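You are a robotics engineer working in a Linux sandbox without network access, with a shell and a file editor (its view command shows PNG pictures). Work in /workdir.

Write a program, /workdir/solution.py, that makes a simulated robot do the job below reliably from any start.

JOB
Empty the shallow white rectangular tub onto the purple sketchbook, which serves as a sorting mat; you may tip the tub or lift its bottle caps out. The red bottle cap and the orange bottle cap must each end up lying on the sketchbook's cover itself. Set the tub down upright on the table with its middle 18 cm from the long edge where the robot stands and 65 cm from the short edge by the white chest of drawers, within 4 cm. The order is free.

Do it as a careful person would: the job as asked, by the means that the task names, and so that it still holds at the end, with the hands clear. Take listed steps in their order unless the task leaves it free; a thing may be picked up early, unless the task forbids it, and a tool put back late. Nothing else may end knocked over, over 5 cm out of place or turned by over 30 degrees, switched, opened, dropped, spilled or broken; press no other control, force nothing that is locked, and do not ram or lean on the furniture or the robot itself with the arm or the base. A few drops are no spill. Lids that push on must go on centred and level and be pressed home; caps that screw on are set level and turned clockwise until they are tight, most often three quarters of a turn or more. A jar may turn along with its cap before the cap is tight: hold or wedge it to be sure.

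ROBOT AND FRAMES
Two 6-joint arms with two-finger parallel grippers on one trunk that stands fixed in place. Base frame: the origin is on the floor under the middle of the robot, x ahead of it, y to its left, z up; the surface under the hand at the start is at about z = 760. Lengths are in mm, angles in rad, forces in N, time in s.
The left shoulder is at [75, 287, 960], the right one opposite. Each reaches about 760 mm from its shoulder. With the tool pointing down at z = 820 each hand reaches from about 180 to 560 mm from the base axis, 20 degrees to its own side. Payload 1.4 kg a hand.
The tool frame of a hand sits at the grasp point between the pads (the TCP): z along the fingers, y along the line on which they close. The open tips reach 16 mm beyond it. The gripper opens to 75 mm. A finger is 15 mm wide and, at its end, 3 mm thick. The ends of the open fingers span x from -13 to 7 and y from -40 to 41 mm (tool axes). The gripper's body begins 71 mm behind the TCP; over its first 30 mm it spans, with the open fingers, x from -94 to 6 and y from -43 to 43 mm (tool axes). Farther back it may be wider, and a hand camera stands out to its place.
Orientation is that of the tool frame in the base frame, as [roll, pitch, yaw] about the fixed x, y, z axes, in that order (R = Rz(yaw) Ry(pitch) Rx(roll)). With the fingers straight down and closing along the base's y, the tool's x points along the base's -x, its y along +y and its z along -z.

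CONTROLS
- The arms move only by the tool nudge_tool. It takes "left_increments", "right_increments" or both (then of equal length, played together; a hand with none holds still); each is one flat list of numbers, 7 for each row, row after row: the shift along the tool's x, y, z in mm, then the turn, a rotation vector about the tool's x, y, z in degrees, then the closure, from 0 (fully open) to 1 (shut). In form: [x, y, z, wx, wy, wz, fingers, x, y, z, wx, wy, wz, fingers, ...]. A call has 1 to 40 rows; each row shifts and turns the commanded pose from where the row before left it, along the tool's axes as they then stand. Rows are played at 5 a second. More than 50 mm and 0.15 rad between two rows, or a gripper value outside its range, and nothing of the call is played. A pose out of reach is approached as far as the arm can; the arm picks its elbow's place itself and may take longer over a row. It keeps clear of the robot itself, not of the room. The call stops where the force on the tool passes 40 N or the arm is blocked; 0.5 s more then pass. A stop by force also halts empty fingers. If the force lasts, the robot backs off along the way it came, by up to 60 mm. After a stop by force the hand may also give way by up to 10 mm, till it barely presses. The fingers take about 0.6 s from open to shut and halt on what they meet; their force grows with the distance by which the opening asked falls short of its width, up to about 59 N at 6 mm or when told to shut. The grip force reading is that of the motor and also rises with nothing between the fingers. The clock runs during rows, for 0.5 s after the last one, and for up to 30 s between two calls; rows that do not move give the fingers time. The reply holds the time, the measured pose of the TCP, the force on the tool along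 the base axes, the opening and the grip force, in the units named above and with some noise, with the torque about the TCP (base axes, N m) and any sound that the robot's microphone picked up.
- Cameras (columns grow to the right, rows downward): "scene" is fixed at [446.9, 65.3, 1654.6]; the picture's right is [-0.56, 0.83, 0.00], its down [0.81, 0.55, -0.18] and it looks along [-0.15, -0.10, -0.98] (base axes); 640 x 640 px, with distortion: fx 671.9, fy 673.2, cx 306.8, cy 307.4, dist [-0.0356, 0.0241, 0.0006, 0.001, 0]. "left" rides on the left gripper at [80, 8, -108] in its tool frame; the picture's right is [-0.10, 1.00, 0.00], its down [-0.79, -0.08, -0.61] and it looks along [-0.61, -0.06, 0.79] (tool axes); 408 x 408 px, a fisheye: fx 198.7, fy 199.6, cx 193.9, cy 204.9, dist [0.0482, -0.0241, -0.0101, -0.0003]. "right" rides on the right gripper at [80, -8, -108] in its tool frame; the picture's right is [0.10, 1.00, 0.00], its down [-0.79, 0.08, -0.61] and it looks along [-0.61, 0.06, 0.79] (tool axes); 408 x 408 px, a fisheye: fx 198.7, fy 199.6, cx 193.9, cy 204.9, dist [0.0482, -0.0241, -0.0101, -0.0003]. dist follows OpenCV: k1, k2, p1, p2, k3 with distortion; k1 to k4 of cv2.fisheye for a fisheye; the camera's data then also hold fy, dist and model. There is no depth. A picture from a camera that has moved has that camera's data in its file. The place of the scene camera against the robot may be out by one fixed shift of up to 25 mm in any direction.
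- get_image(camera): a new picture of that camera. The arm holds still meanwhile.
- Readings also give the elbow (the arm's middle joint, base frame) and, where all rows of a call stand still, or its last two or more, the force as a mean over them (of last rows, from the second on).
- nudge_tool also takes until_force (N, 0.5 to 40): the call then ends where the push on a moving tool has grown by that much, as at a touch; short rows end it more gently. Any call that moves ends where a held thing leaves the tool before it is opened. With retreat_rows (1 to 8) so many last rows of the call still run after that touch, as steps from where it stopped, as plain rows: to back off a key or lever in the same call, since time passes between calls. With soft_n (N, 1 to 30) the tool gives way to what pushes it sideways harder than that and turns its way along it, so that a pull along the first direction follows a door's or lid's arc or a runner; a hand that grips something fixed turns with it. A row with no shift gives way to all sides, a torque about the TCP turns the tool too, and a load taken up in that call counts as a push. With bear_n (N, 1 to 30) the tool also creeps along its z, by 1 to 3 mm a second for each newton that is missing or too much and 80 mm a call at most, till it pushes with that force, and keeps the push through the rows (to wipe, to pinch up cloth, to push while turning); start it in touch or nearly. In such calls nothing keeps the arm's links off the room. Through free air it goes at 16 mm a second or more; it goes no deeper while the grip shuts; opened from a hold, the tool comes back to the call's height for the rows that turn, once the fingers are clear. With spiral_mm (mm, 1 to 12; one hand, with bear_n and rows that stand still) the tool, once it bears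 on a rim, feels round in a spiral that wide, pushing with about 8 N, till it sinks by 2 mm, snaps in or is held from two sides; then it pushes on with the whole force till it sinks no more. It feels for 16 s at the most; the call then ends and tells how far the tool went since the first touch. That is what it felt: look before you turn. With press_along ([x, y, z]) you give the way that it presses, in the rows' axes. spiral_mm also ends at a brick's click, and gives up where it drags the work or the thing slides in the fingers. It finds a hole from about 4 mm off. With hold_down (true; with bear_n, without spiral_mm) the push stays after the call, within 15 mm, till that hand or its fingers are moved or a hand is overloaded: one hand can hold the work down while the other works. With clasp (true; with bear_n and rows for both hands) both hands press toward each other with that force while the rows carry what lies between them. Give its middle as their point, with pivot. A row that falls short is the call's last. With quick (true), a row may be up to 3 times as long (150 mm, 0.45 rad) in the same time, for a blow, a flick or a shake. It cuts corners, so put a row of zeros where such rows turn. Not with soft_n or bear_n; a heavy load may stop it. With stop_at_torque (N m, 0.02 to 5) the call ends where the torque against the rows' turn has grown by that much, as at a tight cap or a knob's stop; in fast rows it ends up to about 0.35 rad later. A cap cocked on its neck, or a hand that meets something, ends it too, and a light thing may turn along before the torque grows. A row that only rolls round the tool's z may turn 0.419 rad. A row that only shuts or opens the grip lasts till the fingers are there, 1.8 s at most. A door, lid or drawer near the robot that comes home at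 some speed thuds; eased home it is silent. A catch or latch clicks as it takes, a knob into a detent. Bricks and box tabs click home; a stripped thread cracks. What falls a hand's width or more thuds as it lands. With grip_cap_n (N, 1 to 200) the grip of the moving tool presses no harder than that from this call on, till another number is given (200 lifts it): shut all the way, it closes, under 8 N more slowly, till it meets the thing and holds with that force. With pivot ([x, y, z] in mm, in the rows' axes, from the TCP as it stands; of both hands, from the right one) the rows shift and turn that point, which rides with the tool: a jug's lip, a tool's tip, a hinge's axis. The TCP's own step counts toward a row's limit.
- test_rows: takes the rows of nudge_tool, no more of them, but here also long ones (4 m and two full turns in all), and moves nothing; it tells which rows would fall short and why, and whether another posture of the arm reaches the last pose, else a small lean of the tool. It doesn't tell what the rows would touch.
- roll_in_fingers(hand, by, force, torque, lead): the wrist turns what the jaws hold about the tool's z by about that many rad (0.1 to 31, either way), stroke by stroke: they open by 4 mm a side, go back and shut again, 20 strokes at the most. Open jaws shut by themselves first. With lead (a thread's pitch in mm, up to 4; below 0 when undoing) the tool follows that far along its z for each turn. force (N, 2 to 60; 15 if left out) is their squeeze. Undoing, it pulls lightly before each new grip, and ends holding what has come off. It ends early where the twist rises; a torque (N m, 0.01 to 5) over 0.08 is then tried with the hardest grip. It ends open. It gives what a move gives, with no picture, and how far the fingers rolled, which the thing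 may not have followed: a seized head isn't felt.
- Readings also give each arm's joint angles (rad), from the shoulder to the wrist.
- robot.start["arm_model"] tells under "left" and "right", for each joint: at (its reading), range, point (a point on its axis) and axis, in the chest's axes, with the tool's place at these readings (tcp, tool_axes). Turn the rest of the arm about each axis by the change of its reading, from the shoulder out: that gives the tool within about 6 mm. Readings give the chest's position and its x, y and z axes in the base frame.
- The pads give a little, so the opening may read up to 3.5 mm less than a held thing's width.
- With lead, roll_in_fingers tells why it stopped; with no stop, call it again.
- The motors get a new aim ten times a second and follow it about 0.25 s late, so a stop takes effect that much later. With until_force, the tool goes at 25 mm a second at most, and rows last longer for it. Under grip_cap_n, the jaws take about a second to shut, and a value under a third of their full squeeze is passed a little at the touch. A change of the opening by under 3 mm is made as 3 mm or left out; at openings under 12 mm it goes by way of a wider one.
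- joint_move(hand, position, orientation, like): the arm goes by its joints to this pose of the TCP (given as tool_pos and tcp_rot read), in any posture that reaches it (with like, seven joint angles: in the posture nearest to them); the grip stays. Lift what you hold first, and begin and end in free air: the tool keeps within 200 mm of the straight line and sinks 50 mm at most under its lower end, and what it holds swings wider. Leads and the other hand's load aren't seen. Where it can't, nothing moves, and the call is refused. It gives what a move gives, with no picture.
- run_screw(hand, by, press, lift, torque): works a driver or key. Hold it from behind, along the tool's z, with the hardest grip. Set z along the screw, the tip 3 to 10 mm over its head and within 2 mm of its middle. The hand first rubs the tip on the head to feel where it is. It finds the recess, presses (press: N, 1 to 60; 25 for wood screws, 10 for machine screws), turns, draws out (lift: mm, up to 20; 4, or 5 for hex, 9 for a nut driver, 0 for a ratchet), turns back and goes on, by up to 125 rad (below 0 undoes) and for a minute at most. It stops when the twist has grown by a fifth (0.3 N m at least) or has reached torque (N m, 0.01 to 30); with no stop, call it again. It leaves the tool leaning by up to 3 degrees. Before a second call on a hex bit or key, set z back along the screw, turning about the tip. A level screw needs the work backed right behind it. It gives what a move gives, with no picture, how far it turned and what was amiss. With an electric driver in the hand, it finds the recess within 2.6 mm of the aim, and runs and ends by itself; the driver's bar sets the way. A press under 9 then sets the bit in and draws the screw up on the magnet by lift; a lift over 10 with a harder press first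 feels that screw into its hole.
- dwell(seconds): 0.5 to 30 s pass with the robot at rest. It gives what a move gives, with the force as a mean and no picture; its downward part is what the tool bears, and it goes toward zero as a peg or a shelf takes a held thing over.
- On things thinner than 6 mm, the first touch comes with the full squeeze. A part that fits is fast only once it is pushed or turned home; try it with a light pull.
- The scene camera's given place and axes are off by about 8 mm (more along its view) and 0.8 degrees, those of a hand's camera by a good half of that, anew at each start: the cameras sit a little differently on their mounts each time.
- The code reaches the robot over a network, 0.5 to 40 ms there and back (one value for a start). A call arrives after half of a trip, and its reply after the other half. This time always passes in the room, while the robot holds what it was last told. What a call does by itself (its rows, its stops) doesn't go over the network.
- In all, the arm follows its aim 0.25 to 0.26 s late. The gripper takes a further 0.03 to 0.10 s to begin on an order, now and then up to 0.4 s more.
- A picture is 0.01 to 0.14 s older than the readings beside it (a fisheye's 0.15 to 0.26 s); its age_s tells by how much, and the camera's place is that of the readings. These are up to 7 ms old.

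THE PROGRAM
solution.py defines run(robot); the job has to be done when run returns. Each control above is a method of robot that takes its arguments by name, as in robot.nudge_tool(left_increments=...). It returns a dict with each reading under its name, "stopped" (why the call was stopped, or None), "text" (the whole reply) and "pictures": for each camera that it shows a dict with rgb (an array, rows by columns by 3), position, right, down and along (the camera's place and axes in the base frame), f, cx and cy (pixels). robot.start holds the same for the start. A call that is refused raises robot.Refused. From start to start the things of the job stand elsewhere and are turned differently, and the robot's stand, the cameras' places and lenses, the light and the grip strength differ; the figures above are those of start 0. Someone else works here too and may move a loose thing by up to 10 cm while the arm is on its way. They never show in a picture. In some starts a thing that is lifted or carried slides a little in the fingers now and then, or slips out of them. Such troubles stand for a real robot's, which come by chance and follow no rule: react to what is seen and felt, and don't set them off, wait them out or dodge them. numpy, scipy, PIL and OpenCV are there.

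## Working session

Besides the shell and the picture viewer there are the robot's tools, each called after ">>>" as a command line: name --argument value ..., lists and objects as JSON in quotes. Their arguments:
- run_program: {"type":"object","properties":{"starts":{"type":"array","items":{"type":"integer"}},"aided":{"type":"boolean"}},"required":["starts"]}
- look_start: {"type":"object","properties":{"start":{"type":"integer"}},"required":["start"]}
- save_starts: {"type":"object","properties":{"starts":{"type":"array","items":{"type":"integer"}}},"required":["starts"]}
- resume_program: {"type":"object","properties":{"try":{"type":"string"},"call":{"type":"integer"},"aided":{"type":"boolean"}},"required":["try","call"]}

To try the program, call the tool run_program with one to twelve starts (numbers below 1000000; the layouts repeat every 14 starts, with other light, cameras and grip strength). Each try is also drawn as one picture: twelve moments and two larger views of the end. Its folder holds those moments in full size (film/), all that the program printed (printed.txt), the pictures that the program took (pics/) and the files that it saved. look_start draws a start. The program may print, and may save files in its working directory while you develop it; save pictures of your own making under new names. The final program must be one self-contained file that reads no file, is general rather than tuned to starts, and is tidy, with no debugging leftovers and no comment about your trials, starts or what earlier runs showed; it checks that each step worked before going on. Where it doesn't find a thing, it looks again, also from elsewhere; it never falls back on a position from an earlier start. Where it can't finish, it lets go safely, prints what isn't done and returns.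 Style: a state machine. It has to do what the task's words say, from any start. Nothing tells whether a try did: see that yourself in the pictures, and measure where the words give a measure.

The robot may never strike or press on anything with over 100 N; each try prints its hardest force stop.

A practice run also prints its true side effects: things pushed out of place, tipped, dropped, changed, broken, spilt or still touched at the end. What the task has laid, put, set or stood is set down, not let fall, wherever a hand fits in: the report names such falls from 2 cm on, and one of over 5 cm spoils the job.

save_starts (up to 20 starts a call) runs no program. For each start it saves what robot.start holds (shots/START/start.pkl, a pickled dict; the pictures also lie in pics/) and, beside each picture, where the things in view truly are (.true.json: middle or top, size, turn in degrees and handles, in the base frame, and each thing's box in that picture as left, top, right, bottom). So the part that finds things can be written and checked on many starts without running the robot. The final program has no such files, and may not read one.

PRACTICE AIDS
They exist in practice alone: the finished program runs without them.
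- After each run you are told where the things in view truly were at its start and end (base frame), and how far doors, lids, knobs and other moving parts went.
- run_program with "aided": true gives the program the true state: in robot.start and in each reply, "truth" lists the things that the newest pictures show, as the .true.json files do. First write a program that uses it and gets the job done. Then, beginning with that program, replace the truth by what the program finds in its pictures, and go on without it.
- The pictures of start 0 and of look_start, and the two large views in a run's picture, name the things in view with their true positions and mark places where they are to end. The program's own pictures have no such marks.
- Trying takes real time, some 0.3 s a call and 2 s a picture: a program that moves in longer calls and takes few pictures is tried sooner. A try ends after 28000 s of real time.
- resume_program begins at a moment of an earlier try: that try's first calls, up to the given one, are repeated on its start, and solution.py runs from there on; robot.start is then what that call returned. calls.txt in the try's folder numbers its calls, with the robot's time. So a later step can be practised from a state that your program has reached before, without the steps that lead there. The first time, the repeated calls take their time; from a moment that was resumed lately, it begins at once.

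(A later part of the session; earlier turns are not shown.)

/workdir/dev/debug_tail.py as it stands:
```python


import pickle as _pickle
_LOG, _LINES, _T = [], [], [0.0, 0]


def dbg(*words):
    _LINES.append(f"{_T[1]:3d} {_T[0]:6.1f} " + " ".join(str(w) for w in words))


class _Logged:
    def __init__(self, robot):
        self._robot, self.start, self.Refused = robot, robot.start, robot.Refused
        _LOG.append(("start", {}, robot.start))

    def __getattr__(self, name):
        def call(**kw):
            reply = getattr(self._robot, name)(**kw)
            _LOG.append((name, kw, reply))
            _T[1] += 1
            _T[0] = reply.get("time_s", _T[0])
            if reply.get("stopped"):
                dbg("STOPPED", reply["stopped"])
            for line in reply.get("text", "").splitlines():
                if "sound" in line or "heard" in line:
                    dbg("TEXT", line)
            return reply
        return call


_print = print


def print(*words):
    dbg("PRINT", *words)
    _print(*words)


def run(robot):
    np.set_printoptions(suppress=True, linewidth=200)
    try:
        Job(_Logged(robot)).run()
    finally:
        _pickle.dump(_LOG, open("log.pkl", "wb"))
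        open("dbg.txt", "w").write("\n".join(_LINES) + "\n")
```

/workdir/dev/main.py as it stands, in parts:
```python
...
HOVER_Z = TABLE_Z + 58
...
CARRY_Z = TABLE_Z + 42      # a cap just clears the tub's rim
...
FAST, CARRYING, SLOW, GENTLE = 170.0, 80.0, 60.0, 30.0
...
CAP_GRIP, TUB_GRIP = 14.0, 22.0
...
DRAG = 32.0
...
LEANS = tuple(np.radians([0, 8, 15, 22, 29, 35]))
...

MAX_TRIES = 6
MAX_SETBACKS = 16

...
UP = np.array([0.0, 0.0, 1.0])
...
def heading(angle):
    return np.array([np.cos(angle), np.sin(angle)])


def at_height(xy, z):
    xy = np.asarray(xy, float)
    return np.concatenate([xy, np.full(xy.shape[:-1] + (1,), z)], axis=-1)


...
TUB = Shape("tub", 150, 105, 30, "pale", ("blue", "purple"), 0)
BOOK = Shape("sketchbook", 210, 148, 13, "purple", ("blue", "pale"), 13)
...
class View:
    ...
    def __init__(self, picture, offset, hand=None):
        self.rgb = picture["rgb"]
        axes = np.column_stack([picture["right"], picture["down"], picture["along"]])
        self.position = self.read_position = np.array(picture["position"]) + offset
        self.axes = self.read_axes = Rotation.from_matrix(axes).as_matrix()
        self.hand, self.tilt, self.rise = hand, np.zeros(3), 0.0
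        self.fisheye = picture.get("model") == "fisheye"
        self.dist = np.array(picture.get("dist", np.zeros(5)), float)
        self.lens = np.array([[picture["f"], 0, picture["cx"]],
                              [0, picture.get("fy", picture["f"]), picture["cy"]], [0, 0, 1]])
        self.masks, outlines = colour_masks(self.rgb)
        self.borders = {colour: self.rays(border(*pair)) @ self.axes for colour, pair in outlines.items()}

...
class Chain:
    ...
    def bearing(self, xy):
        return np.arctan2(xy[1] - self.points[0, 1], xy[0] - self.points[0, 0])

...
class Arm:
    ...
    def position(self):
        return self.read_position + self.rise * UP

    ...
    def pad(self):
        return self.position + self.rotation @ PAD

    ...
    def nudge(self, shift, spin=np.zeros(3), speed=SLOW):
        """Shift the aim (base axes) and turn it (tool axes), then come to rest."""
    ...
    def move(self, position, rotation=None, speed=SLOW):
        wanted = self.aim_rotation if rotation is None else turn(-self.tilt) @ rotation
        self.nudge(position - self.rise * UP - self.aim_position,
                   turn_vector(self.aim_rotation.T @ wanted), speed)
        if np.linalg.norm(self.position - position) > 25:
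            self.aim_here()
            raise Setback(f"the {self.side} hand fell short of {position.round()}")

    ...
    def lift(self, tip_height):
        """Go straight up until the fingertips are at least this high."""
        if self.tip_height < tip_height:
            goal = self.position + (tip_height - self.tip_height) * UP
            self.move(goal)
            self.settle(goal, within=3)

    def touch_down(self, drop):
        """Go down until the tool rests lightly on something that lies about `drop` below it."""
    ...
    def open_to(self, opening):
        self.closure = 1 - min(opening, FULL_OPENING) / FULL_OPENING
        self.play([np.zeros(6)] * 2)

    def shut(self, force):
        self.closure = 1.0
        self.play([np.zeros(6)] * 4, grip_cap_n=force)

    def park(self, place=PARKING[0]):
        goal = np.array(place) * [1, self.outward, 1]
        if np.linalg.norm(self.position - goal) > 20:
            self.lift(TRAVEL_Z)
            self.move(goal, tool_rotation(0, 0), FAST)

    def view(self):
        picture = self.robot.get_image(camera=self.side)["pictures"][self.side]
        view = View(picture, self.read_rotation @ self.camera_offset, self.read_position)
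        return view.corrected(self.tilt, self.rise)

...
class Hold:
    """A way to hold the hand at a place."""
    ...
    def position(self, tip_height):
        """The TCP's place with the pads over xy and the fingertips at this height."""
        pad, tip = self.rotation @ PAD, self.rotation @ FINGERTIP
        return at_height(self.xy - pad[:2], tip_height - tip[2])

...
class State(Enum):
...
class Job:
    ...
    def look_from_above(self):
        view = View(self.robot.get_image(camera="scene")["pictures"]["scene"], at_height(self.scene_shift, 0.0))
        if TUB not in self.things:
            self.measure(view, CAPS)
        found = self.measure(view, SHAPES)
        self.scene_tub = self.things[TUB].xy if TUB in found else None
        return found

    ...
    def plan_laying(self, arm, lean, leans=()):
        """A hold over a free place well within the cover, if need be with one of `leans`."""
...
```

>>> run_program --starts '[0,5,8]' --aided true

```text
start 0: the program ran to its end; ended at 344 s after 258 calls; force stops 0; side effects: none; picture: runs/012_start0/film.png
truly, at the start (base frame, mm): bottle cap middle [370.0, 60.0, 768.0], turned -90.0 degrees; sketchbook middle [581.0, 72.0, 766.0], turned 171.0 degrees; bottle cap middle [380.0, 0.0, 770.0], turned -90.0 degrees; cap tub middle [380.0, 30.0, 775.0], turned -90.0 degrees; craft table top [630.0, -300.0, 760.0], turned -90.0 degrees; bottle cap middle [570.0, -100.0, 766.0], turned -90.0 degrees; violet paint jar middle [605.0, -317.0, 779.0], turned -98.0 degrees; grass painting middle [611.0, -301.0, 760.0], its own corners [[537.0, -197.0, 760.0], [540.0, -408.0, 760.0], [688.0, -405.0, 760.0], [687.0, -195.0, 760.0]], 100% lying open; paint jar lid middle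 [640.0, -85.0, 765.0], turned -70.0 degrees; wide flat paintbrush middle [563.0, -421.0, 794.0], turned 66.0 degrees; mixing cup middle [583.0, -387.0, 775.0], turned -90.0 degrees; paint jar lid middle [715.0, -115.0, 794.0], turned -80.0 degrees; white paint jar middle [715.0, -115.0, 779.0], turned -80.0 degrees
truly, at the end (base frame, mm): bottle cap middle [536.0, 17.0, 779.0], turned -82.0 degrees; sketchbook middle [581.0, 72.0, 766.0], turned 172.0 degrees; bottle cap middle [555.0, 125.0, 781.0], turned -53.0 degrees; cap tub middle [411.0, -206.0, 775.0], turned -89.0 degrees; craft table top [630.0, -300.0, 760.0], turned -90.0 degrees; wide flat paintbrush middle [563.0, -421.0, 794.0], turned 66.0 degrees; postcard-size canvas board middle [565.0, 325.0, 762.0], turned -95.0 degrees; mixing cup middle [583.0, -387.0, 775.0], turned -90.0 degrees; violet paint jar middle [605.0, -317.0, 779.0], turned -98.0 degrees; grass painting middle [611.0, -301.0, 760.0], its own corners [[537.0, -197.0, 760.0], [540.0, -408.0, 760.0], [688.0, -405.0, 760.0], [687.0, -195.0, 760.0]], 100% lying open; bottle cap middle [570.0, -100.0, 766.0], turned -90.0 degrees; sketch pen middle [670.0, 346.0, 765.0], turned 5.0 degrees
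truly, parts that move: pen drawer slides from 0 (shut) to 320 (open) mm: 0 at the start, 0 to 0 on the way, 0 at the end; desk fan speed dial turns from 0 (shut) to 120 (open) degrees: 0 at the start, 0 to 0 on the way, 0 at the end; desk fan vanes turns from 0 (shut) to 180 (open) degrees: 0 at the start, 0 to 0 on the way, 0 at the end
the tub's place is at [ 406. -201.]
CARRY_CAP: the red cap isn't in the fingers
CARRY_CAP: the orange cap isn't in the fingers
CARRY_TUB: the tub has slid in the fingers
CARRY_CAP: the orange cap isn't in the fingers
done: both caps lie on the sketchbook, the tub stands 3 mm from its place

start 5: the program ran to its end; ended at 265 s after 194 calls; force stops 0; side effects: none; picture: runs/012_start5/film.png
truly, at the start (base frame, mm): bottle cap middle [420.0, 110.0, 768.0], turned -90.0 degrees; sketchbook middle [603.0, 106.0, 766.0], turned -177.0 degrees; bottle cap middle [430.0, 50.0, 770.0], turned -90.0 degrees; cap tub middle [430.0, 80.0, 775.0], turned -90.0 degrees; craft table top [680.0, -250.0, 760.0], turned -90.0 degrees; bottle cap middle [620.0, -50.0, 766.0], turned -90.0 degrees; postcard-size canvas board middle [615.0, 375.0, 762.0], turned -95.0 degrees; violet paint jar middle [655.0, -267.0, 779.0], turned -98.0 degrees; paint jar lid middle [690.0, -35.0, 765.0], turned -70.0 degrees; grass painting middle [661.0, -250.0, 760.0], its own corners [[587.0, -147.0, 760.0], [590.0, -358.0, 760.0], [738.0, -354.0, 760.0], [737.0, -145.0, 760.0]], 100% lying open; wide flat paintbrush middle [613.0, -371.0, 794.0], turned 66.0 degrees; pen cap middle [725.0, 343.0, 766.0], turned 5.0 degrees; mixing cup middle [633.0, -337.0, 775.0], turned -90.0 degrees
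truly, at the end (base frame, mm): bottle cap middle [574.0, 87.0, 779.0], turned -122.0 degrees; sketchbook middle [603.0, 106.0, 766.0], turned -177.0 degrees; bottle cap middle [566.0, 165.0, 781.0], turned 9.0 degrees; cap tub middle [456.0, -140.0, 775.0], turned -89.0 degrees; craft table top [680.0, -250.0, 760.0], turned -90.0 degrees; wide flat paintbrush middle [613.0, -371.0, 794.0], turned 66.0 degrees; postcard-size canvas board middle [615.0, 375.0, 762.0], turned -95.0 degrees; mixing cup middle [633.0, -337.0, 775.0], turned -90.0 degrees; violet paint jar middle [655.0, -267.0, 779.0], turned -98.0 degrees; pen drawer middle [504.0, 130.0, 656.0], slid to 0.0 (shut 0.0, open 320.0)
truly, parts that move: desk fan speed dial turns from 0 (shut) to 120 (open) degrees: 0 at the start, 0 to 0 on the way, 0 at the end; desk fan vanes turns from 0 (shut) to 180 (open) degrees: 0 at the start, 0 to 0 on the way, 0 at the end; pen drawer slides from 0 (shut) to 320 (open) mm: 0 at the start, 0 to 0 on the way, 0 at the end
the tub's place is at [ 458. -144.]
CARRY_CAP: the red cap isn't in the fingers
CARRY_CAP: the orange cap isn't in the fingers
CARRY_CAP: the orange cap isn't in the fingers
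done: both caps lie on the sketchbook, the tub stands 12 mm from its place

start 8: the program ran to its end; ended at 380 s after 273 calls; force stops 0; side effects: none; picture: runs/012_start8/film.png
truly, at the start (base frame, mm): bottle cap middle [420.0, 60.0, 768.0], turned -90.0 degrees; sketchbook middle [616.0, 54.0, 766.0], turned 94.0 degrees; bottle cap middle [430.0, 0.0, 770.0], turned -90.0 degrees; cap tub middle [430.0, 30.0, 775.0], turned -90.0 degrees; craft table top [680.0, -300.0, 760.0], turned -90.0 degrees; bottle cap middle [620.0, -100.0, 766.0], turned -90.0 degrees; violet paint jar middle [655.0, -317.0, 779.0], turned -98.0 degrees; paint jar lid middle [690.0, -85.0, 765.0], turned -70.0 degrees; grass painting middle [661.0, -301.0, 760.0], its own corners [[587.0, -197.0, 760.0], [590.0, -408.0, 760.0], [738.0, -405.0, 760.0], [737.0, -195.0, 760.0]], 100% lying open; wide flat paintbrush middle [613.0, -421.0, 794.0], turned 66.0 degrees; mixing cup middle [633.0, -387.0, 775.0], turned -90.0 degrees; paint jar lid middle [765.0, -115.0, 794.0], turned -80.0 degrees; postcard-size canvas board middle [615.0, 325.0, 762.0], turned -95.0 degrees; white paint jar middle [765.0, -115.0, 779.0], turned -80.0 degrees
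truly, at the end (base frame, mm): bottle cap middle [543.0, 28.0, 779.0], turned -90.0 degrees; sketchbook middle [616.0, 54.0, 766.0], turned 94.0 degrees; bottle cap middle [535.0, 87.0, 781.0], turned -45.0 degrees; cap tub middle [463.0, -196.0, 775.0], turned -92.0 degrees; craft table top [680.0, -300.0, 760.0], turned -90.0 degrees; wide flat paintbrush middle [613.0, -421.0, 794.0], turned 66.0 degrees; postcard-size canvas board middle [615.0, 325.0, 762.0], turned -95.0 degrees; mixing cup middle [633.0, -387.0, 775.0], turned -90.0 degrees; violet paint jar middle [655.0, -317.0, 779.0], turned -98.0 degrees; grass painting middle [661.0, -301.0, 760.0], its own corners [[587.0, -197.0, 760.0], [590.0, -408.0, 760.0], [738.0, -405.0, 760.0], [737.0, -195.0, 760.0]], 100% lying open
truly, parts that move: desk fan speed dial turns from 0 (shut) to 120 (open) degrees: 0 at the start, 0 to 0 on the way, 0 at the end
the tub's place is at [ 458. -198.]
CARRY_CAP: the red cap isn't in the fingers
CARRY_CAP: the orange cap isn't in the fingers
CARRY_TUB: the tub has slid in the fingers
CARRY_CAP: the red cap isn't in the fingers
done: both caps lie on the sketchbook, the tub stands 2 mm from its place
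```

```bash
cd /workdir; grep -c -E 'DRAG_CAP' runs/012_*/dbg.txt; grep -c SIDE runs/012_*/dbg.txt; cat > dev/mischief2.py <<'EOF'


class _Mischief(Job):
    """Test harness: lets caps fall at chosen places, or falsifies what the job believes."""
    def __init__(self, robot):
        super().__init__(robot)
        self.rng = np.random.default_rng(int(abs(robot.start["pictures"]["scene"]["position"][0]) * 1000) + SEED)
        self.drops, self.lies, self.pushes, self.tub_first = list(DROPS), list(LIES), PUSH, TUB_FIRST

    def choose_target(self):
        if self.tub_first:
            self.tub_first = False
            return TUB
        return super().choose_target()

    def carry_cap(self):
        if self.drops:
            where, arm, tub, book = self.drops.pop(0), self.hold.arm, self.things[TUB], self.things[BOOK]
            arm.lift(CARRY_Z)
            sign = self.rng.choice([-1, 1], 2)
            if where == "corner":
                xy = tub.xy + (sign * [75 - 19, 52.5 - 19]) @ tub.axes
            elif where == "wall":
                xy = tub.xy + (sign * [self.rng.uniform(0, 40), 52.5 - self.rng.uniform(4, 14)]) @ tub.axes
            elif where == "here":
                xy = arm.pad[:2] + self.rng.uniform(-8, 8, 2)
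            else:
                xy = self.plan_laying(arm, self.hold.lean, LEANS).xy
                if where == "way":
                    xy = xy + self.rng.uniform(0.1, 0.7) * (arm.pad[:2] - xy)
            arm.move(replace(self.hold, xy=xy).position(CARRY_Z), speed=CARRYING)
            dbg("MISCHIEF drop", where, xy.round())
            arm.open_to(arm.opening + 14)
            arm.shut(CAP_GRIP)
        return super().carry_cap()

    def survey(self):
        if self.pushes is not None:
            self.missing -= self.look_from_above()
            for a in self.arms:
                a.park()
            self.look_from_above()
            arm, way, self.pushes, book = self.left, np.array(self.pushes, float), None, self.things[BOOK]
            start = book.xy - 0.45 * way
            hold = Hold(arm, start, arm.chain.bearing(start), np.radians(29), 70.0)
            arm.move(hold.position(HOVER_Z), hold.rotation, FAST)
            arm.touch_down(arm.tip_height - book.top)
            arm.nudge(-6 * UP)
            arm.nudge(at_height(way, 0.0), speed=GENTLE)
            arm.lift(HOVER_Z)
            dbg("MISCHIEF pushed")
        state = super().survey()
        if self.lies and state is not State.FINISH:
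            shapes = self.lies.pop(0)
            way = self.rng.uniform(60, 100) * heading(self.rng.uniform(0, 6.3))
            for shape in shapes:
                self.things[shape] = replace(self.things[shape], xy=self.things[shape].xy + way,
                                             yaw=self.things[shape].yaw + self.rng.uniform(-.3, .3))
            if TUB in shapes:
                self.scene_tub = self.things[TUB].xy
            dbg("MISCHIEF lie", [s.name for s in shapes], way.round())
        return state


SEED, DROPS, LIES, PUSH, TUB_FIRST = 0, (), (), None, False


def run(robot):
    np.set_printoptions(suppress=True, linewidth=200)
    try:
        _Mischief(_Logged(robot)).run()
    finally:
        _pickle.dump(_LOG, open("log.pkl", "wb"))
        open("dbg.txt", "w").write("\n".join(_LINES) + "\n")

EOF
cat > dev/test.sh <<'EOF'
#!/bin/bash
cd /workdir; (cat dev/main.py dev/debug_tail.py dev/mischief2.py; echo "$1") > solution.py; python3 -c "import solution" && echo ok
EOF
cat > dev/sum.sh <<'EOF'
#!/bin/bash
cd /workdir; for r in "$@"; do echo == $r; grep -E 'PRINT|MISCH|hold|measured True|touch|DRAG|STOP|SIDE' runs/$r/dbg.txt | sed -e "s/('tub'[^)]*)/T/; s/('sketchbook'[^)]*)/B/; s/ cap'//g; s/, '')/)/g" | cut -c1-150 | grep -v 'True \[\]'; done
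EOF
chmod +x dev/*.sh; dev/test.sh 'DROPS = ("corner", "wall")'
```

```text
runs/012_start0/dbg.txt:1
runs/012_start5/dbg.txt:0
runs/012_start8/dbg.txt:2
runs/012_start0/dbg.txt:0
runs/012_start5/dbg.txt:0
runs/012_start8/dbg.txt:0
ok
```

>>> run_program --starts '[1,2,7,11]' --aided true

```text
start 1: the program ran to its end; ended at 337 s after 259 calls; force stops 0; side effects: none; picture: runs/013_start1/film.png
truly, at the start (base frame, mm): bottle cap middle [320.0, 60.0, 768.0], turned -90.0 degrees; sketchbook middle [546.0, 107.0, 766.0], turned -178.0 degrees; bottle cap middle [330.0, 0.0, 770.0], turned -90.0 degrees; cap tub middle [330.0, 30.0, 775.0], turned -90.0 degrees; craft table top [580.0, -300.0, 760.0], turned -90.0 degrees; postcard-size canvas board middle [515.0, 325.0, 762.0], turned -95.0 degrees; bottle cap middle [520.0, -100.0, 766.0], turned -90.0 degrees; paint jar lid middle [590.0, -85.0, 765.0], turned -70.0 degrees; pen cap middle [625.0, 293.0, 766.0], turned 5.0 degrees; violet paint jar middle [555.0, -317.0, 779.0], turned -98.0 degrees; grass painting middle [561.0, -301.0, 760.0], its own corners [[487.0, -197.0, 760.0], [490.0, -408.0, 760.0], [638.0, -405.0, 760.0], [637.0, -195.0, 760.0]], 100% lying open; paint jar lid middle [665.0, -115.0, 794.0], turned -80.0 degrees
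truly, at the end (base frame, mm): bottle cap middle [515.0, 49.0, 779.0], turned 78.0 degrees; sketchbook middle [546.0, 107.0, 766.0], turned -178.0 degrees; bottle cap middle [528.0, 161.0, 781.0], turned -72.0 degrees; cap tub middle [370.0, -202.0, 775.0], turned -90.0 degrees; craft table top [580.0, -300.0, 760.0], turned -90.0 degrees; wide flat paintbrush middle [513.0, -421.0, 794.0], turned 66.0 degrees; postcard-size canvas board middle [515.0, 325.0, 762.0], turned -95.0 degrees; mixing cup middle [533.0, -387.0, 775.0], turned -90.0 degrees; violet paint jar middle [555.0, -317.0, 779.0], turned -98.0 degrees; grass painting middle [561.0, -301.0, 760.0], its own corners [[487.0, -197.0, 760.0], [490.0, -408.0, 760.0], [638.0, -405.0, 760.0], [637.0, -195.0, 760.0]], 100% lying open; bottle cap middle [520.0, -100.0, 766.0], turned -90.0 degrees; sketch pen middle [620.0, 346.0, 765.0], turned 5.0 degrees; pen cap middle [625.0, 293.0, 766.0], turned 5.0 degrees; spare mixing cup middle [560.0, -605.0, 775.0], turned -50.0 degrees
truly, parts that move: desk fan speed dial turns from 0 (shut) to 120 (open) degrees: 0 at the start, 0 to 0 on the way, 0 at the end
the tub's place is at [ 357. -197.]
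CARRY_CAP: the red cap isn't in the fingers
CARRY_CAP: the orange cap isn't in the fingers
GRIP_CAP: the red cap isn't in the fingers
done: both caps lie on the sketchbook, the tub stands 7 mm from its place

start 2: the program ran to its end; ended at 469 s after 327 calls; force stops 0; side effects: none; picture: runs/013_start2/film.png
truly, at the start (base frame, mm): bottle cap middle [320.0, 160.0, 768.0], turned -90.0 degrees; sketchbook middle [523.0, 185.0, 766.0], turned 164.0 degrees; bottle cap middle [330.0, 100.0, 770.0], turned -90.0 degrees; cap tub middle [330.0, 130.0, 775.0], turned -90.0 degrees; craft table top [580.0, -200.0, 760.0], turned -90.0 degrees; bottle cap middle [520.0, 0.0, 766.0], turned -90.0 degrees; violet paint jar middle [555.0, -217.0, 779.0], turned -98.0 degrees; paint jar lid middle [590.0, 15.0, 765.0], turned -70.0 degrees; postcard-size canvas board middle [515.0, 425.0, 762.0], turned -95.0 degrees; grass painting middle [561.0, -200.0, 760.0], its own corners [[487.0, -97.0, 760.0], [490.0, -308.0, 760.0], [638.0, -304.0, 760.0], [637.0, -95.0, 760.0]], 100% lying open; wide flat paintbrush middle [513.0, -321.0, 794.0], turned 66.0 degrees; mixing cup middle [533.0, -287.0, 775.0], turned -90.0 degrees; paint jar lid middle [665.0, -15.0, 794.0], turned -80.0 degrees; white paint jar middle [665.0, -15.0, 779.0], turned -80.0 degrees; pen cap middle [625.0, 393.0, 766.0], turned 5.0 degrees
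truly, at the end (base frame, mm): bottle cap middle [498.0, 165.0, 779.0], turned 147.0 degrees; sketchbook middle [523.0, 185.0, 766.0], turned 164.0 degrees; bottle cap middle [516.0, 250.0, 781.0], turned 158.0 degrees; cap tub middle [360.0, -102.0, 775.0], turned -99.0 degrees; craft table top [580.0, -200.0, 760.0], turned -90.0 degrees; wide flat paintbrush middle [513.0, -321.0, 794.0], turned 66.0 degrees; postcard-size canvas board middle [515.0, 425.0, 762.0], turned -95.0 degrees; mixing cup middle [533.0, -287.0, 775.0], turned -90.0 degrees; violet paint jar middle [555.0, -217.0, 779.0], turned -98.0 degrees; grass painting middle [561.0, -200.0, 760.0], its own corners [[487.0, -97.0, 760.0], [490.0, -308.0, 760.0], [638.0, -304.0, 760.0], [637.0, -95.0, 760.0]], 100% lying open; spare mixing cup middle [560.0, -505.0, 775.0], turned -50.0 degrees; pen cap middle [625.0, 393.0, 766.0], turned 5.0 degrees; sketch pen middle [620.0, 446.0, 765.0], turned 5.0 degrees; round paintbrush middle [572.0, -600.0, 771.0], turned 0.0 degrees
truly, parts that move: desk fan speed dial turns from 0 (shut) to 120 (open) degrees: 0 at the start, 0 to 0 on the way, 0 at the end; desk fan vanes turns from 0 (shut) to 180 (open) degrees: 0 at the start, 0 to 0 on the way, 0 at the end
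the tub's place is at [ 355. -106.]
CARRY_CAP: the red cap isn't in the fingers
GRIP_CAP: the orange cap isn't between the fingers
GRIP_CAP: the red cap isn't between the fingers
CARRY_CAP: the orange cap isn't in the fingers
GRIP_CAP: the fingers don't get down beside the orange cap
done: both caps lie on the sketchbook, the tub stands 4 mm from its place

start 7: the program ran to its end; ended at 236 s after 169 calls; force stops 0; side effects: none; picture: runs/013_start7/film.png
truly, at the start (base frame, mm): bottle cap middle [420.0, 160.0, 768.0], turned -90.0 degrees; sketchbook middle [614.0, 174.0, 766.0], turned -176.0 degrees; bottle cap middle [430.0, 100.0, 770.0], turned -90.0 degrees; cap tub middle [430.0, 130.0, 775.0], turned -90.0 degrees; craft table top [680.0, -200.0, 760.0], turned -90.0 degrees; pen drawer middle [504.0, 180.0, 656.0], slid to 0.0 (shut 0.0, open 320.0); postcard-size canvas board middle [615.0, 425.0, 762.0], turned -95.0 degrees; bottle cap middle [620.0, 0.0, 766.0], turned -90.0 degrees; pen cap middle [725.0, 393.0, 766.0], turned 5.0 degrees; sketch pen middle [720.0, 446.0, 765.0], turned 5.0 degrees
truly, at the end (base frame, mm): bottle cap middle [569.0, 148.0, 779.0], turned 64.0 degrees; sketchbook middle [614.0, 174.0, 766.0], turned -176.0 degrees; bottle cap middle [579.0, 211.0, 781.0], turned -108.0 degrees; cap tub middle [457.0, -96.0, 775.0], turned -89.0 degrees; craft table top [680.0, -200.0, 760.0], turned -90.0 degrees; wide flat paintbrush middle [613.0, -321.0, 794.0], turned 66.0 degrees; postcard-size canvas board middle [615.0, 425.0, 762.0], turned -95.0 degrees; pen drawer middle [504.0, 180.0, 656.0], slid to 0.0 (shut 0.0, open 320.0); mixing cup middle [633.0, -287.0, 775.0],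 turned -90.0 degrees; violet paint jar middle [655.0, -217.0, 779.0], turned -98.0 degrees; spare paint drawer middle [504.0, -580.0, 656.0], slid to 0.0 (shut 0.0, open 320.0)
truly, parts that move: pen drawer slides from 0 (shut) to 320 (open) mm: 0 at the start, 0 to 0 on the way, 0 at the end; spare paint drawer slides from 0 (shut) to 320 (open) mm: 0 at the start, 0 to 0 on the way, 0 at the end; desk fan speed dial turns from 0 (shut) to 120 (open) degrees: 0 at the start, 0 to 0 on the way, 0 at the end; desk fan vanes turns from 0 (shut) to 180 (open) degrees: 0 at the start, 0 to 0 on the way, 0 at the end
the tub's place is at [456. -97.]
CARRY_CAP: the red cap isn't in the fingers
CARRY_CAP: the orange cap isn't in the fingers
APPROACH_CAP: the red cap isn't under the hand
done: both caps lie on the sketchbook, the tub stands 5 mm from its place

start 11: the program ran to its end; ended at 289 s after 204 calls; force stops 0; side effects: none; picture: runs/013_start11/film.png
truly, at the start (base frame, mm): bottle cap middle [370.0, 110.0, 768.0], turned -90.0 degrees; sketchbook middle [577.0, 123.0, 766.0], turned 165.0 degrees; bottle cap middle [380.0, 50.0, 770.0], turned -90.0 degrees; cap tub middle [380.0, 80.0, 775.0], turned -90.0 degrees; craft table top [630.0, -250.0, 760.0], turned -90.0 degrees; postcard-size canvas board middle [565.0, 375.0, 762.0], turned -95.0 degrees; bottle cap middle [570.0, -50.0, 766.0], turned -90.0 degrees; paint jar lid middle [640.0, -35.0, 765.0], turned -70.0 degrees; pen cap middle [675.0, 343.0, 766.0], turned 5.0 degrees; violet paint jar middle [605.0, -267.0, 779.0], turned -98.0 degrees
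truly, at the end (base frame, mm): bottle cap middle [569.0, 157.0, 779.0], turned 105.0 degrees; sketchbook middle [577.0, 123.0, 766.0], turned 165.0 degrees; bottle cap middle [540.0, 96.0, 781.0], turned 97.0 degrees; cap tub middle [411.0, -146.0, 775.0], turned -87.0 degrees; craft table top [630.0, -250.0, 760.0], turned -90.0 degrees; wide flat paintbrush middle [563.0, -371.0, 794.0], turned 66.0 degrees; postcard-size canvas board middle [565.0, 375.0, 762.0], turned -95.0 degrees; mixing cup middle [583.0, -337.0, 775.0], turned -90.0 degrees; violet paint jar middle [605.0, -267.0, 779.0], turned -98.0 degrees; grass painting middle [611.0, -251.0, 760.0], its own corners [[537.0, -147.0, 760.0], [540.0, -358.0, 760.0], [688.0, -355.0, 760.0], [687.0, -145.0, 760.0]], 100% lying open; spare mixing cup middle [610.0, -555.0, 775.0], turned -50.0 degrees
truly, parts that move: pen drawer slides from 0 (shut) to 320 (open) mm: 0 at the start, 0 to 0 on the way, 0 at the end; spare paint drawer slides from 0 (shut) to 320 (open) mm: 0 at the start, 0 to 0 on the way, 0 at the end; desk fan speed dial turns from 0 (shut) to 120 (open) degrees: 0 at the start, 0 to 0 on the way, 0 at the end; desk fan vanes turns from 0 (shut) to 180 (open) degrees: 0 at the start, 0 to 0 on the way, 0 at the end
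the tub's place is at [ 403. -152.]
CARRY_CAP: the red cap isn't in the fingers
CARRY_CAP: the orange cap isn't in the fingers
done: both caps lie on the sketchbook, the tub stands 1 mm from its place
```

```bash
cd /workdir; dev/sum.sh 013_start2 013_start1 | grep -v "measured False"; grep -c DRAG runs/013*/dbg.txt
```

```text
== 013_start2
 16   13.2 PRINT the tub's place is at [ 355. -106.]
 23   21.3    hold left [314. 152.] 0 15 48
 26   29.6    measured True [T, ('red, [317.8, 163.3], 0, 762.0), ('orange, [330.3, 103.6], 0, 762.0)] [-1.7 -3.   0. ] 2.9
 36   38.7 touch -0.4 offset [ 1.   1.  -0.3]
 40   45.8 MISCHIEF drop corner [365.  78.]
 42   50.6 PRINT CARRY_CAP: the red cap isn't in the fingers
 47   56.3    hold left [332. 109.] -60 22 55
 50   64.3    measured True [T, ('red, [353.6, 90.2], 0, 762.0), ('orange, [331.5, 109.6], 0, 762.0)] [-1. -2.  0.] 3.4
 54   68.3 PRINT GRIP_CAP: the orange cap isn't between the fingers
 58   73.9    hold left [354.  91.] -60 35 42
 61   82.0    measured True [T, ('red, [355.7, 88.4], 0, 762.0), ('orange, [332.6, 108.9], 0, 762.0)] [-0.6 -2.7  0. ] 6.0
 71   90.8 touch -0.3 offset [ 3.8 -4.8 -2.9]
 77   96.1 PRINT GRIP_CAP: the red cap isn't between the fingers
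 81  101.9    hold left [334. 105.] -20 29 49
 84  108.5    measured True [T, ('orange, [336.7, 101.4], 0, 762.0)] [-1.7 -2.9  0. ] 5.7
 94  117.4 touch -0.1 offset [ 0.7  1.1 -0.4]
 98  123.8 MISCHIEF drop wall [381. 105.]
100  128.8 PRINT CARRY_CAP: the orange cap isn't in the fingers
126  174.5    hold right [372.  99.] 30 35 43
129  181.0    measured True [T, B, ('orange, [375.2, 88.4], 0, 762.0)] [ 0.7 -1.7  0. ] 3.6
129  181.0    hold right [375.  88.] -10 29 55
132  188.3    measured True [T, B, ('orange, [379.3, 85.6], 0, 762.0)] [ 0.3 -2.3  0. ] 1.7
140  197.7 PRINT GRIP_CAP: the fingers don't get down beside the orange cap
165  243.6    hold right [296. 137.] 86 15 34.0
168  249.0    measured True [T] [ 1. -1.  0.] 0.0
193  276.8    measured True [T] [ 0.5 -1.7  0. ] 1.0
212  311.6    measured True [('red, [389.3, -170.1], 84, 762.0, 'SIDE')] [-3.1 -5.6  0. ] 1.0
213  315.6    hold left [ 389. -170.] -40 29 0.0
216  323.1    measured True [T, ('red, [377.4, -149.1], 57, 762.0, 'SIDE'), ('orange, [395.7, -132.6], 0, 762.0)] [-1.3 -2.3  0. ] 1.7
218  330.7    hold right [ 377. -149.] 0 15 0.0
221  335.7    measured True [T, ('red, [375.5, -162.2], 66, 762.0, 'SIDE'), ('orange, [387.7, -136.3], 0, 762.0)] [-0.9 -2.6  0. ] 2.1
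221  335.7 -- DRAG_CAP
240  355.5    hold left [ 365. -143.] -80 35 42
243  363.8    measured True [T, ('red, [366.1, -137.1], 0, 762.0), ('orange, [360.5, -80.4], 0, 762.0)] [-1.  -2.5  0. ] 2.8
253  372.5 touch 0.4 offset [ 3.7 -0.9 -2.7]
259  377.8 touch -0.2 offset [ 1.5  0.9 -1.1]
264  387.6    measured True [B] [-1.8 -1.   0. ] 2.6
268  392.6 laid red cap [495. 170. 782.] touch 1.4 margin 61.0
273  398.9    hold left [366. -78.] -40 15 49
275  405.2    measured True [T, ('orange, [364.9, -78.9], 0, 762.0)] [-0.9 -2.6  0. ] 1.6
285  414.2 touch 1.5 offset [ 2.2  0.1 -0.6]
291  425.3    measured True [B] [-3.5 -3.2  0. ] 0.1
294  429.4 laid orange cap [515. 251. 783.] touch 4.2 margin 40.0
299  435.4    hold right [304. -74.] 81 15 34.0
302  442.2    measured True [T] [ 0.3 -2.   0. ] 0.6
325  464.9    measured True [T] [ 0.2 -1.7  0. ] 1.4
327  469.3 PRINT done: both caps lie on the sketchbook, the tub stands 4 mm from its place
== 013_start1
 16   12.1 PRINT the tub's place is at [ 357. -197.]
 23   19.5    hold left [311.  68.] -40 15 48
 26   27.3    measured True [T, ('red, [315.2, 55.6], 0, 762.0)] [ 1.3 -0.   0. ] -0.7
 36   36.6 touch 0.3 offset [ 1.5  1.  -0.4]
 40   43.6 MISCHIEF drop corner [356. -34.]
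 42   48.2 PRINT CARRY_CAP: the red cap isn't in the fingers
 47   54.5    hold left [324. -11.] -60 15 49
 50   62.0    measured True [T, ('red, [354.1, -35.7], 0, 762.0), ('orange, [322.8, -10.2], 0, 762.0)] [1.3 0.1 0. ] -2.1
 60   71.0 touch -0.6 offset [ 0.5  0.  -0.1]
 65   78.7 MISCHIEF drop wall [274. -18.]
 69   85.3 PRINT CARRY_CAP: the orange cap isn't in the fingers
 74   91.2    hold left [361. -33.] -90 15 0.0
 77   99.6    measured True [T, ('red, [359.0, -33.3], 0, 762.0), ('orange, [341.4, -8.5], 0, 762.0)] [ 1.5 -0.   0. ] -2.1
 77   99.6 -- DRAG_CAP
 91  116.8    hold left [330.  -6.] -40 35 55
 94  123.8    measured True [T, ('red, [333.3, -40.1], 0, 762.0), ('orange, [326.7, -9.4], 0, 762.0)] [0.9 0.2 0. ] -3.1
104  132.9 touch 1.0 offset [ 7.4  0.5 -5.5]
110  138.1 touch -0.1 offset [-4.9 -2.   3.7]
116  143.4 touch -0.2 offset [-5.2 -1.2  3.9]
121  153.5    measured True [B] [ 1.  -0.5  0. ] -3.8
125  158.6 laid orange cap [514. 164. 781.] touch 0.1 margin 49.0
130  165.1    hold right [346. -57.] 10 15 0.0
133  171.8    measured True [T, ('red, [342.2, -47.1], 0, 762.0)] [-0.7 -0.6  0. ] 0.0
133  171.8 -- DRAG_CAP
148  188.7    hold right [264.   4.] 91 15 34.0
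151  195.5    measured True [T, ('red, [327.1, -22.3], 0, 762.0)] [-1.5  0.8  0. ] -1.2
172  218.5    measured True [T] [-0.9  1.5  0. ] 0.3
174  223.4    hold left [ 378. -235.] -40 35 42
177  232.1    measured True [T, ('red, [367.6, -253.4], 0, 762.0)] [1.2 0.2 0. ] -5.7
178  238.0    hold right [ 368. -253.] -50 35 42
181  241.9    measured True [T, ('red, [370.8, -241.3], 0, 762.0)] [ 0.9 -2.1  0. ] 1.4
191  250.9 touch -0.1 offset [ 5.2 -1.5 -3.8]
197  256.1 touch -0.1 offset [ 1.7  2.1 -1.3]
203  261.4 touch 0.1 offset [ 0.1 -2.5 -0.1]
204  265.2 PRINT GRIP_CAP: the red cap isn't in the fingers
209  271.9    hold right [ 391. -266.] 0 22 0.0
212  278.0    measured True [T, ('red, [393.7, -261.8], 0, 762.0)] [ 0.5 -0.4  0. ] 1.3
212  278.0 -- DRAG_CAP
226  293.3    hold right [ 370. -244.] -60 29 48
229  300.5    measured True [T, ('red, [367.6, -237.4], 0, 762.0)] [-0.3 -1.7  0. ] 1.8
239  309.3 touch 0.4 offset [ 3.   0.8 -1.7]
245  314.6 touch 0.0 offset [ 0.6  0.7 -0.4]
250  324.4    measured True [B] [-0.1  1.3  0. ] 1.4
253  328.5 laid red cap [511.  52. 785.] touch 5.5 margin 40.0
259  336.9 PRINT done: both caps lie on the sketchbook, the tub stands 7 mm from its place
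runs/013_start1/dbg.txt:3
runs/013_start11/dbg.txt:1
runs/013_start2/dbg.txt:1
runs/013_start7/dbg.txt:0
```

```bash
cd /workdir; sed -i 's/^MAX_TRIES = 6/MAX_TRIES = 10/; s/^MAX_SETBACKS = 16/MAX_SETBACKS = 24/' dev/main.py; dev/test.sh 'LIES = ((TUB, RED, ORANGE), (BOOK,), (TUB,))'
```

```text
ok
```

>>> run_program --starts '[3,6,9]' --aided true

```text
start 3: the program ran to its end; ended at 158 s after 122 calls; force stops 0; side effects: none; picture: runs/014_start3/film.png
truly, at the start (base frame, mm): bottle cap middle [370.0, 160.0, 768.0], turned -90.0 degrees; sketchbook middle [582.0, 176.0, 766.0], turned -1.0 degrees; bottle cap middle [380.0, 100.0, 770.0], turned -90.0 degrees; cap tub middle [380.0, 130.0, 775.0], turned -90.0 degrees; craft table top [630.0, -200.0, 760.0], turned -90.0 degrees; bottle cap middle [570.0, 0.0, 766.0], turned -90.0 degrees; violet paint jar middle [605.0, -217.0, 779.0], turned -98.0 degrees; grass painting middle [611.0, -201.0, 760.0], its own corners [[537.0, -97.0, 760.0], [540.0, -308.0, 760.0], [688.0, -305.0, 760.0], [687.0, -95.0, 760.0]], 100% lying open; wide flat paintbrush middle [563.0, -321.0, 794.0], turned 66.0 degrees; paint jar lid middle [640.0, 15.0, 765.0], turned -70.0 degrees; mixing cup middle [583.0, -287.0, 775.0], turned -90.0 degrees; postcard-size canvas board middle [565.0, 425.0, 762.0], turned -95.0 degrees; paint jar lid middle [715.0, -15.0, 794.0], turned -80.0 degrees; white paint jar middle [715.0, -15.0, 779.0], turned -80.0 degrees
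truly, at the end (base frame, mm): bottle cap middle [549.0, 236.0, 779.0], turned -98.0 degrees; sketchbook middle [582.0, 176.0, 766.0], turned -1.0 degrees; bottle cap middle [598.0, 152.0, 781.0], turned -58.0 degrees; cap tub middle [412.0, -92.0, 775.0], turned -91.0 degrees; craft table top [630.0, -200.0, 760.0], turned -90.0 degrees; wide flat paintbrush middle [563.0, -321.0, 794.0], turned 66.0 degrees; postcard-size canvas board middle [565.0, 425.0, 762.0], turned -95.0 degrees; mixing cup middle [583.0, -287.0, 775.0], turned -90.0 degrees; violet paint jar middle [605.0, -217.0, 779.0], turned -98.0 degrees; grass painting middle [611.0, -201.0, 760.0], its own corners [[537.0, -97.0, 760.0], [540.0, -308.0, 760.0], [688.0, -305.0, 760.0], [687.0, -95.0, 760.0]], 100% lying open; spare mixing cup middle [610.0, -505.0, 775.0], turned -50.0 degrees
truly, parts that move: pen drawer slides from 0 (shut) to 320 (open) mm: 0 at the start, 0 to 0 on the way, 0 at the end; desk fan speed dial turns from 0 (shut) to 120 (open) degrees: 0 at the start, 0 to 0 on the way, 0 at the end; desk fan vanes turns from 0 (shut) to 180 (open) degrees: 0 at the start, 0 to 0 on the way, 0 at the end
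the tub's place is at [405. -97.]
done: both caps lie on the sketchbook, the tub stands 11 mm from its place

start 6: the program ran to its end; ended at 179 s after 149 calls; force stops 0; side effects: none; picture: runs/014_start6/film.png
truly, at the start (base frame, mm): bottle cap middle [370.0, 110.0, 768.0], turned -90.0 degrees; sketchbook middle [570.0, 121.0, 766.0], turned 92.0 degrees; bottle cap middle [380.0, 50.0, 770.0], turned -90.0 degrees; cap tub middle [380.0, 80.0, 775.0], turned -90.0 degrees; craft table top [630.0, -250.0, 760.0], turned -90.0 degrees; bottle cap middle [570.0, -50.0, 766.0], turned -90.0 degrees; postcard-size canvas board middle [565.0, 375.0, 762.0], turned -95.0 degrees; paint jar lid middle [640.0, -35.0, 765.0], turned -70.0 degrees; violet paint jar middle [605.0, -267.0, 779.0], turned -98.0 degrees; grass painting middle [611.0, -250.0, 760.0], its own corners [[537.0, -147.0, 760.0], [540.0, -358.0, 760.0], [688.0, -354.0, 760.0], [687.0, -145.0, 760.0]], 100% lying open; mixing cup middle [583.0, -337.0, 775.0], turned -90.0 degrees; wide flat paintbrush middle [563.0, -371.0, 794.0], turned 66.0 degrees; paint jar lid middle [715.0, -65.0, 794.0], turned -80.0 degrees; white paint jar middle [715.0, -65.0, 779.0], turned -80.0 degrees; sketch pen middle [670.0, 396.0, 765.0], turned 5.0 degrees
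truly, at the end (base frame, mm): bottle cap middle [499.0, 150.0, 779.0], turned -108.0 degrees; sketchbook middle [570.0, 121.0, 766.0], turned 92.0 degrees; bottle cap middle [511.0, 90.0, 781.0], turned -72.0 degrees; cap tub middle [399.0, -146.0, 775.0], turned -88.0 degrees; craft table top [630.0, -250.0, 760.0], turned -90.0 degrees; wide flat paintbrush middle [563.0, -371.0, 794.0], turned 66.0 degrees; postcard-size canvas board middle [565.0, 375.0, 762.0], turned -95.0 degrees; mixing cup middle [583.0, -337.0, 775.0], turned -90.0 degrees; violet paint jar middle [605.0, -267.0, 779.0], turned -98.0 degrees; grass painting middle [611.0, -250.0, 760.0], its own corners [[537.0, -147.0, 760.0], [540.0, -358.0, 760.0], [688.0, -354.0, 760.0], [687.0, -145.0, 760.0]], 100% lying open; spare mixing cup middle [610.0, -555.0, 775.0], turned -50.0 degrees; sketch pen middle [670.0, 396.0, 765.0], turned 5.0 degrees
truly, parts that move: pen drawer slides from 0 (shut) to 320 (open) mm: 0 at the start, 0 to 0 on the way, 0 at the end; desk fan speed dial turns from 0 (shut) to 120 (open) degrees: 0 at the start, 0 to 0 on the way, 0 at the end
the tub's place is at [ 403. -150.]
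done: both caps lie on the sketchbook, the tub stands 1 mm from its place

start 9: the program ran to its end; ended at 168 s after 129 calls; force stops 0; side effects: none; picture: runs/014_start9/film.png
truly, at the start (base frame, mm): bottle cap middle [420.0, 110.0, 768.0], turned -90.0 degrees; sketchbook middle [603.0, 95.0, 766.0], turned -89.0 degrees; bottle cap middle [430.0, 50.0, 770.0], turned -90.0 degrees; cap tub middle [430.0, 80.0, 775.0], turned -90.0 degrees; craft table top [680.0, -250.0, 760.0], turned -90.0 degrees; postcard-size canvas board middle [615.0, 375.0, 762.0], turned -95.0 degrees; bottle cap middle [620.0, -50.0, 766.0], turned -90.0 degrees
truly, at the end (base frame, mm): bottle cap middle [548.0, 51.0, 779.0], turned -136.0 degrees; sketchbook middle [603.0, 95.0, 766.0], turned -89.0 degrees; bottle cap middle [560.0, 121.0, 781.0], turned -68.0 degrees; cap tub middle [463.0, -157.0, 775.0], turned -89.0 degrees; craft table top [680.0, -250.0, 760.0], turned -90.0 degrees; wide flat paintbrush middle [613.0, -371.0, 794.0], turned 66.0 degrees; postcard-size canvas board middle [615.0, 375.0, 762.0], turned -95.0 degrees; mixing cup middle [633.0, -337.0, 775.0], turned -90.0 degrees; pen drawer middle [504.0, 130.0, 656.0], slid to 0.0 (shut 0.0, open 320.0); violet paint jar middle [655.0, -267.0, 779.0], turned -98.0 degrees
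truly, parts that move: spare paint drawer slides from 0 (shut) to 320 (open) mm: 0 at the start, 0 to 0 on the way, 0 at the end; pen drawer slides from 0 (shut) to 320 (open) mm: 0 at the start, 0 to 0 on the way, 0 at the end; desk fan speed dial turns from 0 (shut) to 120 (open) degrees: 0 at the start, 0 to 0 on the way, 0 at the end
the tub's place is at [ 459. -157.]
APPROACH_CAP: the red cap isn't under the hand
done: both caps lie on the sketchbook, the tub stands 7 mm from its place
```

```bash
cd /workdir; dev/test.sh 'PUSH = (95, -10)'
```

```text
ok
```

>>> run_program --starts '[5,8,12]' --aided true

```text
start 5: the program ran to its end; ended at 171 s after 130 calls; force stops 0; side effects: none; picture: runs/015_start5/film.png
truly, at the start (base frame, mm): bottle cap middle [420.0, 110.0, 768.0], turned -90.0 degrees; sketchbook middle [603.0, 106.0, 766.0], turned -177.0 degrees; bottle cap middle [430.0, 50.0, 770.0], turned -90.0 degrees; cap tub middle [430.0, 80.0, 775.0], turned -90.0 degrees; craft table top [680.0, -250.0, 760.0], turned -90.0 degrees; bottle cap middle [620.0, -50.0, 766.0], turned -90.0 degrees; postcard-size canvas board middle [615.0, 375.0, 762.0], turned -95.0 degrees; violet paint jar middle [655.0, -267.0, 779.0], turned -98.0 degrees; paint jar lid middle [690.0, -35.0, 765.0], turned -70.0 degrees; grass painting middle [661.0, -250.0, 760.0], its own corners [[587.0, -147.0, 760.0], [590.0, -358.0, 760.0], [738.0, -354.0, 760.0], [737.0, -145.0, 760.0]], 100% lying open; wide flat paintbrush middle [613.0, -371.0, 794.0], turned 66.0 degrees; pen cap middle [725.0, 343.0, 766.0], turned 5.0 degrees; mixing cup middle [633.0, -337.0, 775.0], turned -90.0 degrees
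truly, at the end (base frame, mm): bottle cap middle [579.0, 158.0, 779.0], turned -105.0 degrees; sketchbook middle [610.0, 103.0, 766.0], turned -176.0 degrees; bottle cap middle [575.0, 79.0, 781.0], turned -53.0 degrees; cap tub middle [458.0, -149.0, 775.0], turned -90.0 degrees; craft table top [680.0, -250.0, 760.0], turned -90.0 degrees; wide flat paintbrush middle [613.0, -371.0, 794.0], turned 66.0 degrees; postcard-size canvas board middle [615.0, 375.0, 762.0], turned -95.0 degrees; mixing cup middle [633.0, -337.0, 775.0], turned -90.0 degrees; violet paint jar middle [655.0, -267.0, 779.0], turned -98.0 degrees; pen drawer middle [504.0, 130.0, 656.0], slid to 0.0 (shut 0.0, open 320.0)
truly, parts that move: desk fan speed dial turns from 0 (shut) to 120 (open) degrees: 0 at the start, 0 to 0 on the way, 0 at the end; desk fan vanes turns from 0 (shut) to 180 (open) degrees: 0 at the start, 0 to 0 on the way, 0 at the end; pen drawer slides from 0 (shut) to 320 (open) mm: 0 at the start, 0 to 0 on the way, 0 at the end
the tub's place is at [ 458. -144.]
SURVEY: the left hand fell short of [651.  97. 835.]
done: both caps lie on the sketchbook, the tub stands 4 mm from its place

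start 8: the program ran to its end; ended at 164 s after 130 calls; force stops 0; side effects: none; picture: runs/015_start8/film.png
truly, at the start (base frame, mm): bottle cap middle [420.0, 60.0, 768.0], turned -90.0 degrees; sketchbook middle [616.0, 54.0, 766.0], turned 94.0 degrees; bottle cap middle [430.0, 0.0, 770.0], turned -90.0 degrees; cap tub middle [430.0, 30.0, 775.0], turned -90.0 degrees; craft table top [680.0, -300.0, 760.0], turned -90.0 degrees; bottle cap middle [620.0, -100.0, 766.0], turned -90.0 degrees; violet paint jar middle [655.0, -317.0, 779.0], turned -98.0 degrees; paint jar lid middle [690.0, -85.0, 765.0], turned -70.0 degrees; grass painting middle [661.0, -301.0, 760.0], its own corners [[587.0, -197.0, 760.0], [590.0, -408.0, 760.0], [738.0, -405.0, 760.0], [737.0, -195.0, 760.0]], 100% lying open; wide flat paintbrush middle [613.0, -421.0, 794.0], turned 66.0 degrees; mixing cup middle [633.0, -387.0, 775.0], turned -90.0 degrees; paint jar lid middle [765.0, -115.0, 794.0], turned -80.0 degrees; postcard-size canvas board middle [615.0, 325.0, 762.0], turned -95.0 degrees; white paint jar middle [765.0, -115.0, 779.0], turned -80.0 degrees
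truly, at the end (base frame, mm): bottle cap middle [562.0, 75.0, 779.0], turned -115.0 degrees; sketchbook middle [619.0, 53.0, 766.0], turned 94.0 degrees; bottle cap middle [599.0, 15.0, 781.0], turned -77.0 degrees; cap tub middle [463.0, -196.0, 775.0], turned -90.0 degrees; craft table top [680.0, -300.0, 760.0], turned -90.0 degrees; wide flat paintbrush middle [613.0, -421.0, 794.0], turned 66.0 degrees; postcard-size canvas board middle [615.0, 325.0, 762.0], turned -95.0 degrees; mixing cup middle [633.0, -387.0, 775.0], turned -90.0 degrees; violet paint jar middle [655.0, -317.0, 779.0], turned -98.0 degrees; grass painting middle [661.0, -301.0, 760.0], its own corners [[587.0, -197.0, 760.0], [590.0, -408.0, 760.0], [738.0, -405.0, 760.0], [737.0, -195.0, 760.0]], 100% lying open
truly, parts that move: desk fan speed dial turns from 0 (shut) to 120 (open) degrees: 0 at the start, 0 to 0 on the way, 0 at the end
the tub's place is at [ 458. -198.]
SURVEY: the left hand fell short of [621.  50. 835.]
done: both caps lie on the sketchbook, the tub stands 4 mm from its place

start 12: the program ran to its end; ended at 170 s after 135 calls; force stops 0; side effects: none; picture: runs/015_start12/film.png
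truly, at the start (base frame, mm): bottle cap middle [370.0, 60.0, 768.0], turned -90.0 degrees; sketchbook middle [597.0, 101.0, 766.0], turned 1.0 degrees; bottle cap middle [380.0, 0.0, 770.0], turned -90.0 degrees; cap tub middle [380.0, 30.0, 775.0], turned -90.0 degrees; craft table top [630.0, -300.0, 760.0], turned -90.0 degrees; bottle cap middle [570.0, -100.0, 766.0], turned -90.0 degrees; postcard-size canvas board middle [565.0, 325.0, 762.0], turned -95.0 degrees; paint jar lid middle [640.0, -85.0, 765.0], turned -70.0 degrees; violet paint jar middle [605.0, -317.0, 779.0], turned -98.0 degrees; grass painting middle [611.0, -301.0, 760.0], its own corners [[537.0, -197.0, 760.0], [540.0, -408.0, 760.0], [688.0, -405.0, 760.0], [687.0, -195.0, 760.0]], 100% lying open; wide flat paintbrush middle [563.0, -421.0, 794.0], turned 66.0 degrees; mixing cup middle [583.0, -387.0, 775.0], turned -90.0 degrees; paint jar lid middle [715.0, -115.0, 794.0], turned -80.0 degrees
truly, at the end (base frame, mm): bottle cap middle [550.0, 161.0, 779.0], turned -65.0 degrees; sketchbook middle [603.0, 98.0, 766.0], turned 2.0 degrees; bottle cap middle [571.0, 97.0, 781.0], turned -51.0 degrees; cap tub middle [404.0, -217.0, 775.0], turned -90.0 degrees; craft table top [630.0, -300.0, 760.0], turned -90.0 degrees; wide flat paintbrush middle [563.0, -421.0, 794.0], turned 66.0 degrees; postcard-size canvas board middle [565.0, 325.0, 762.0], turned -95.0 degrees; mixing cup middle [583.0, -387.0, 775.0], turned -90.0 degrees; violet paint jar middle [605.0, -317.0, 779.0], turned -98.0 degrees; grass painting middle [611.0, -301.0, 760.0], its own corners [[537.0, -197.0, 760.0], [540.0, -408.0, 760.0], [688.0, -405.0, 760.0], [687.0, -195.0, 760.0]], 100% lying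 open; bottle cap middle [570.0, -100.0, 766.0], turned -90.0 degrees
truly, parts that move: pen drawer slides from 0 (shut) to 320 (open) mm: 0 at the start, 0 to 0 on the way, 0 at the end; desk fan speed dial turns from 0 (shut) to 120 (open) degrees: 0 at the start, 0 to 0 on the way, 0 at the end; desk fan vanes turns from 0 (shut) to 180 (open) degrees: 0 at the start, 0 to 0 on the way, 0 at the end
the tub's place is at [ 407. -207.]
CARRY_CAP: no place on the cover is under the hand
done: both caps lie on the sketchbook, the tub stands 2 mm from its place
```

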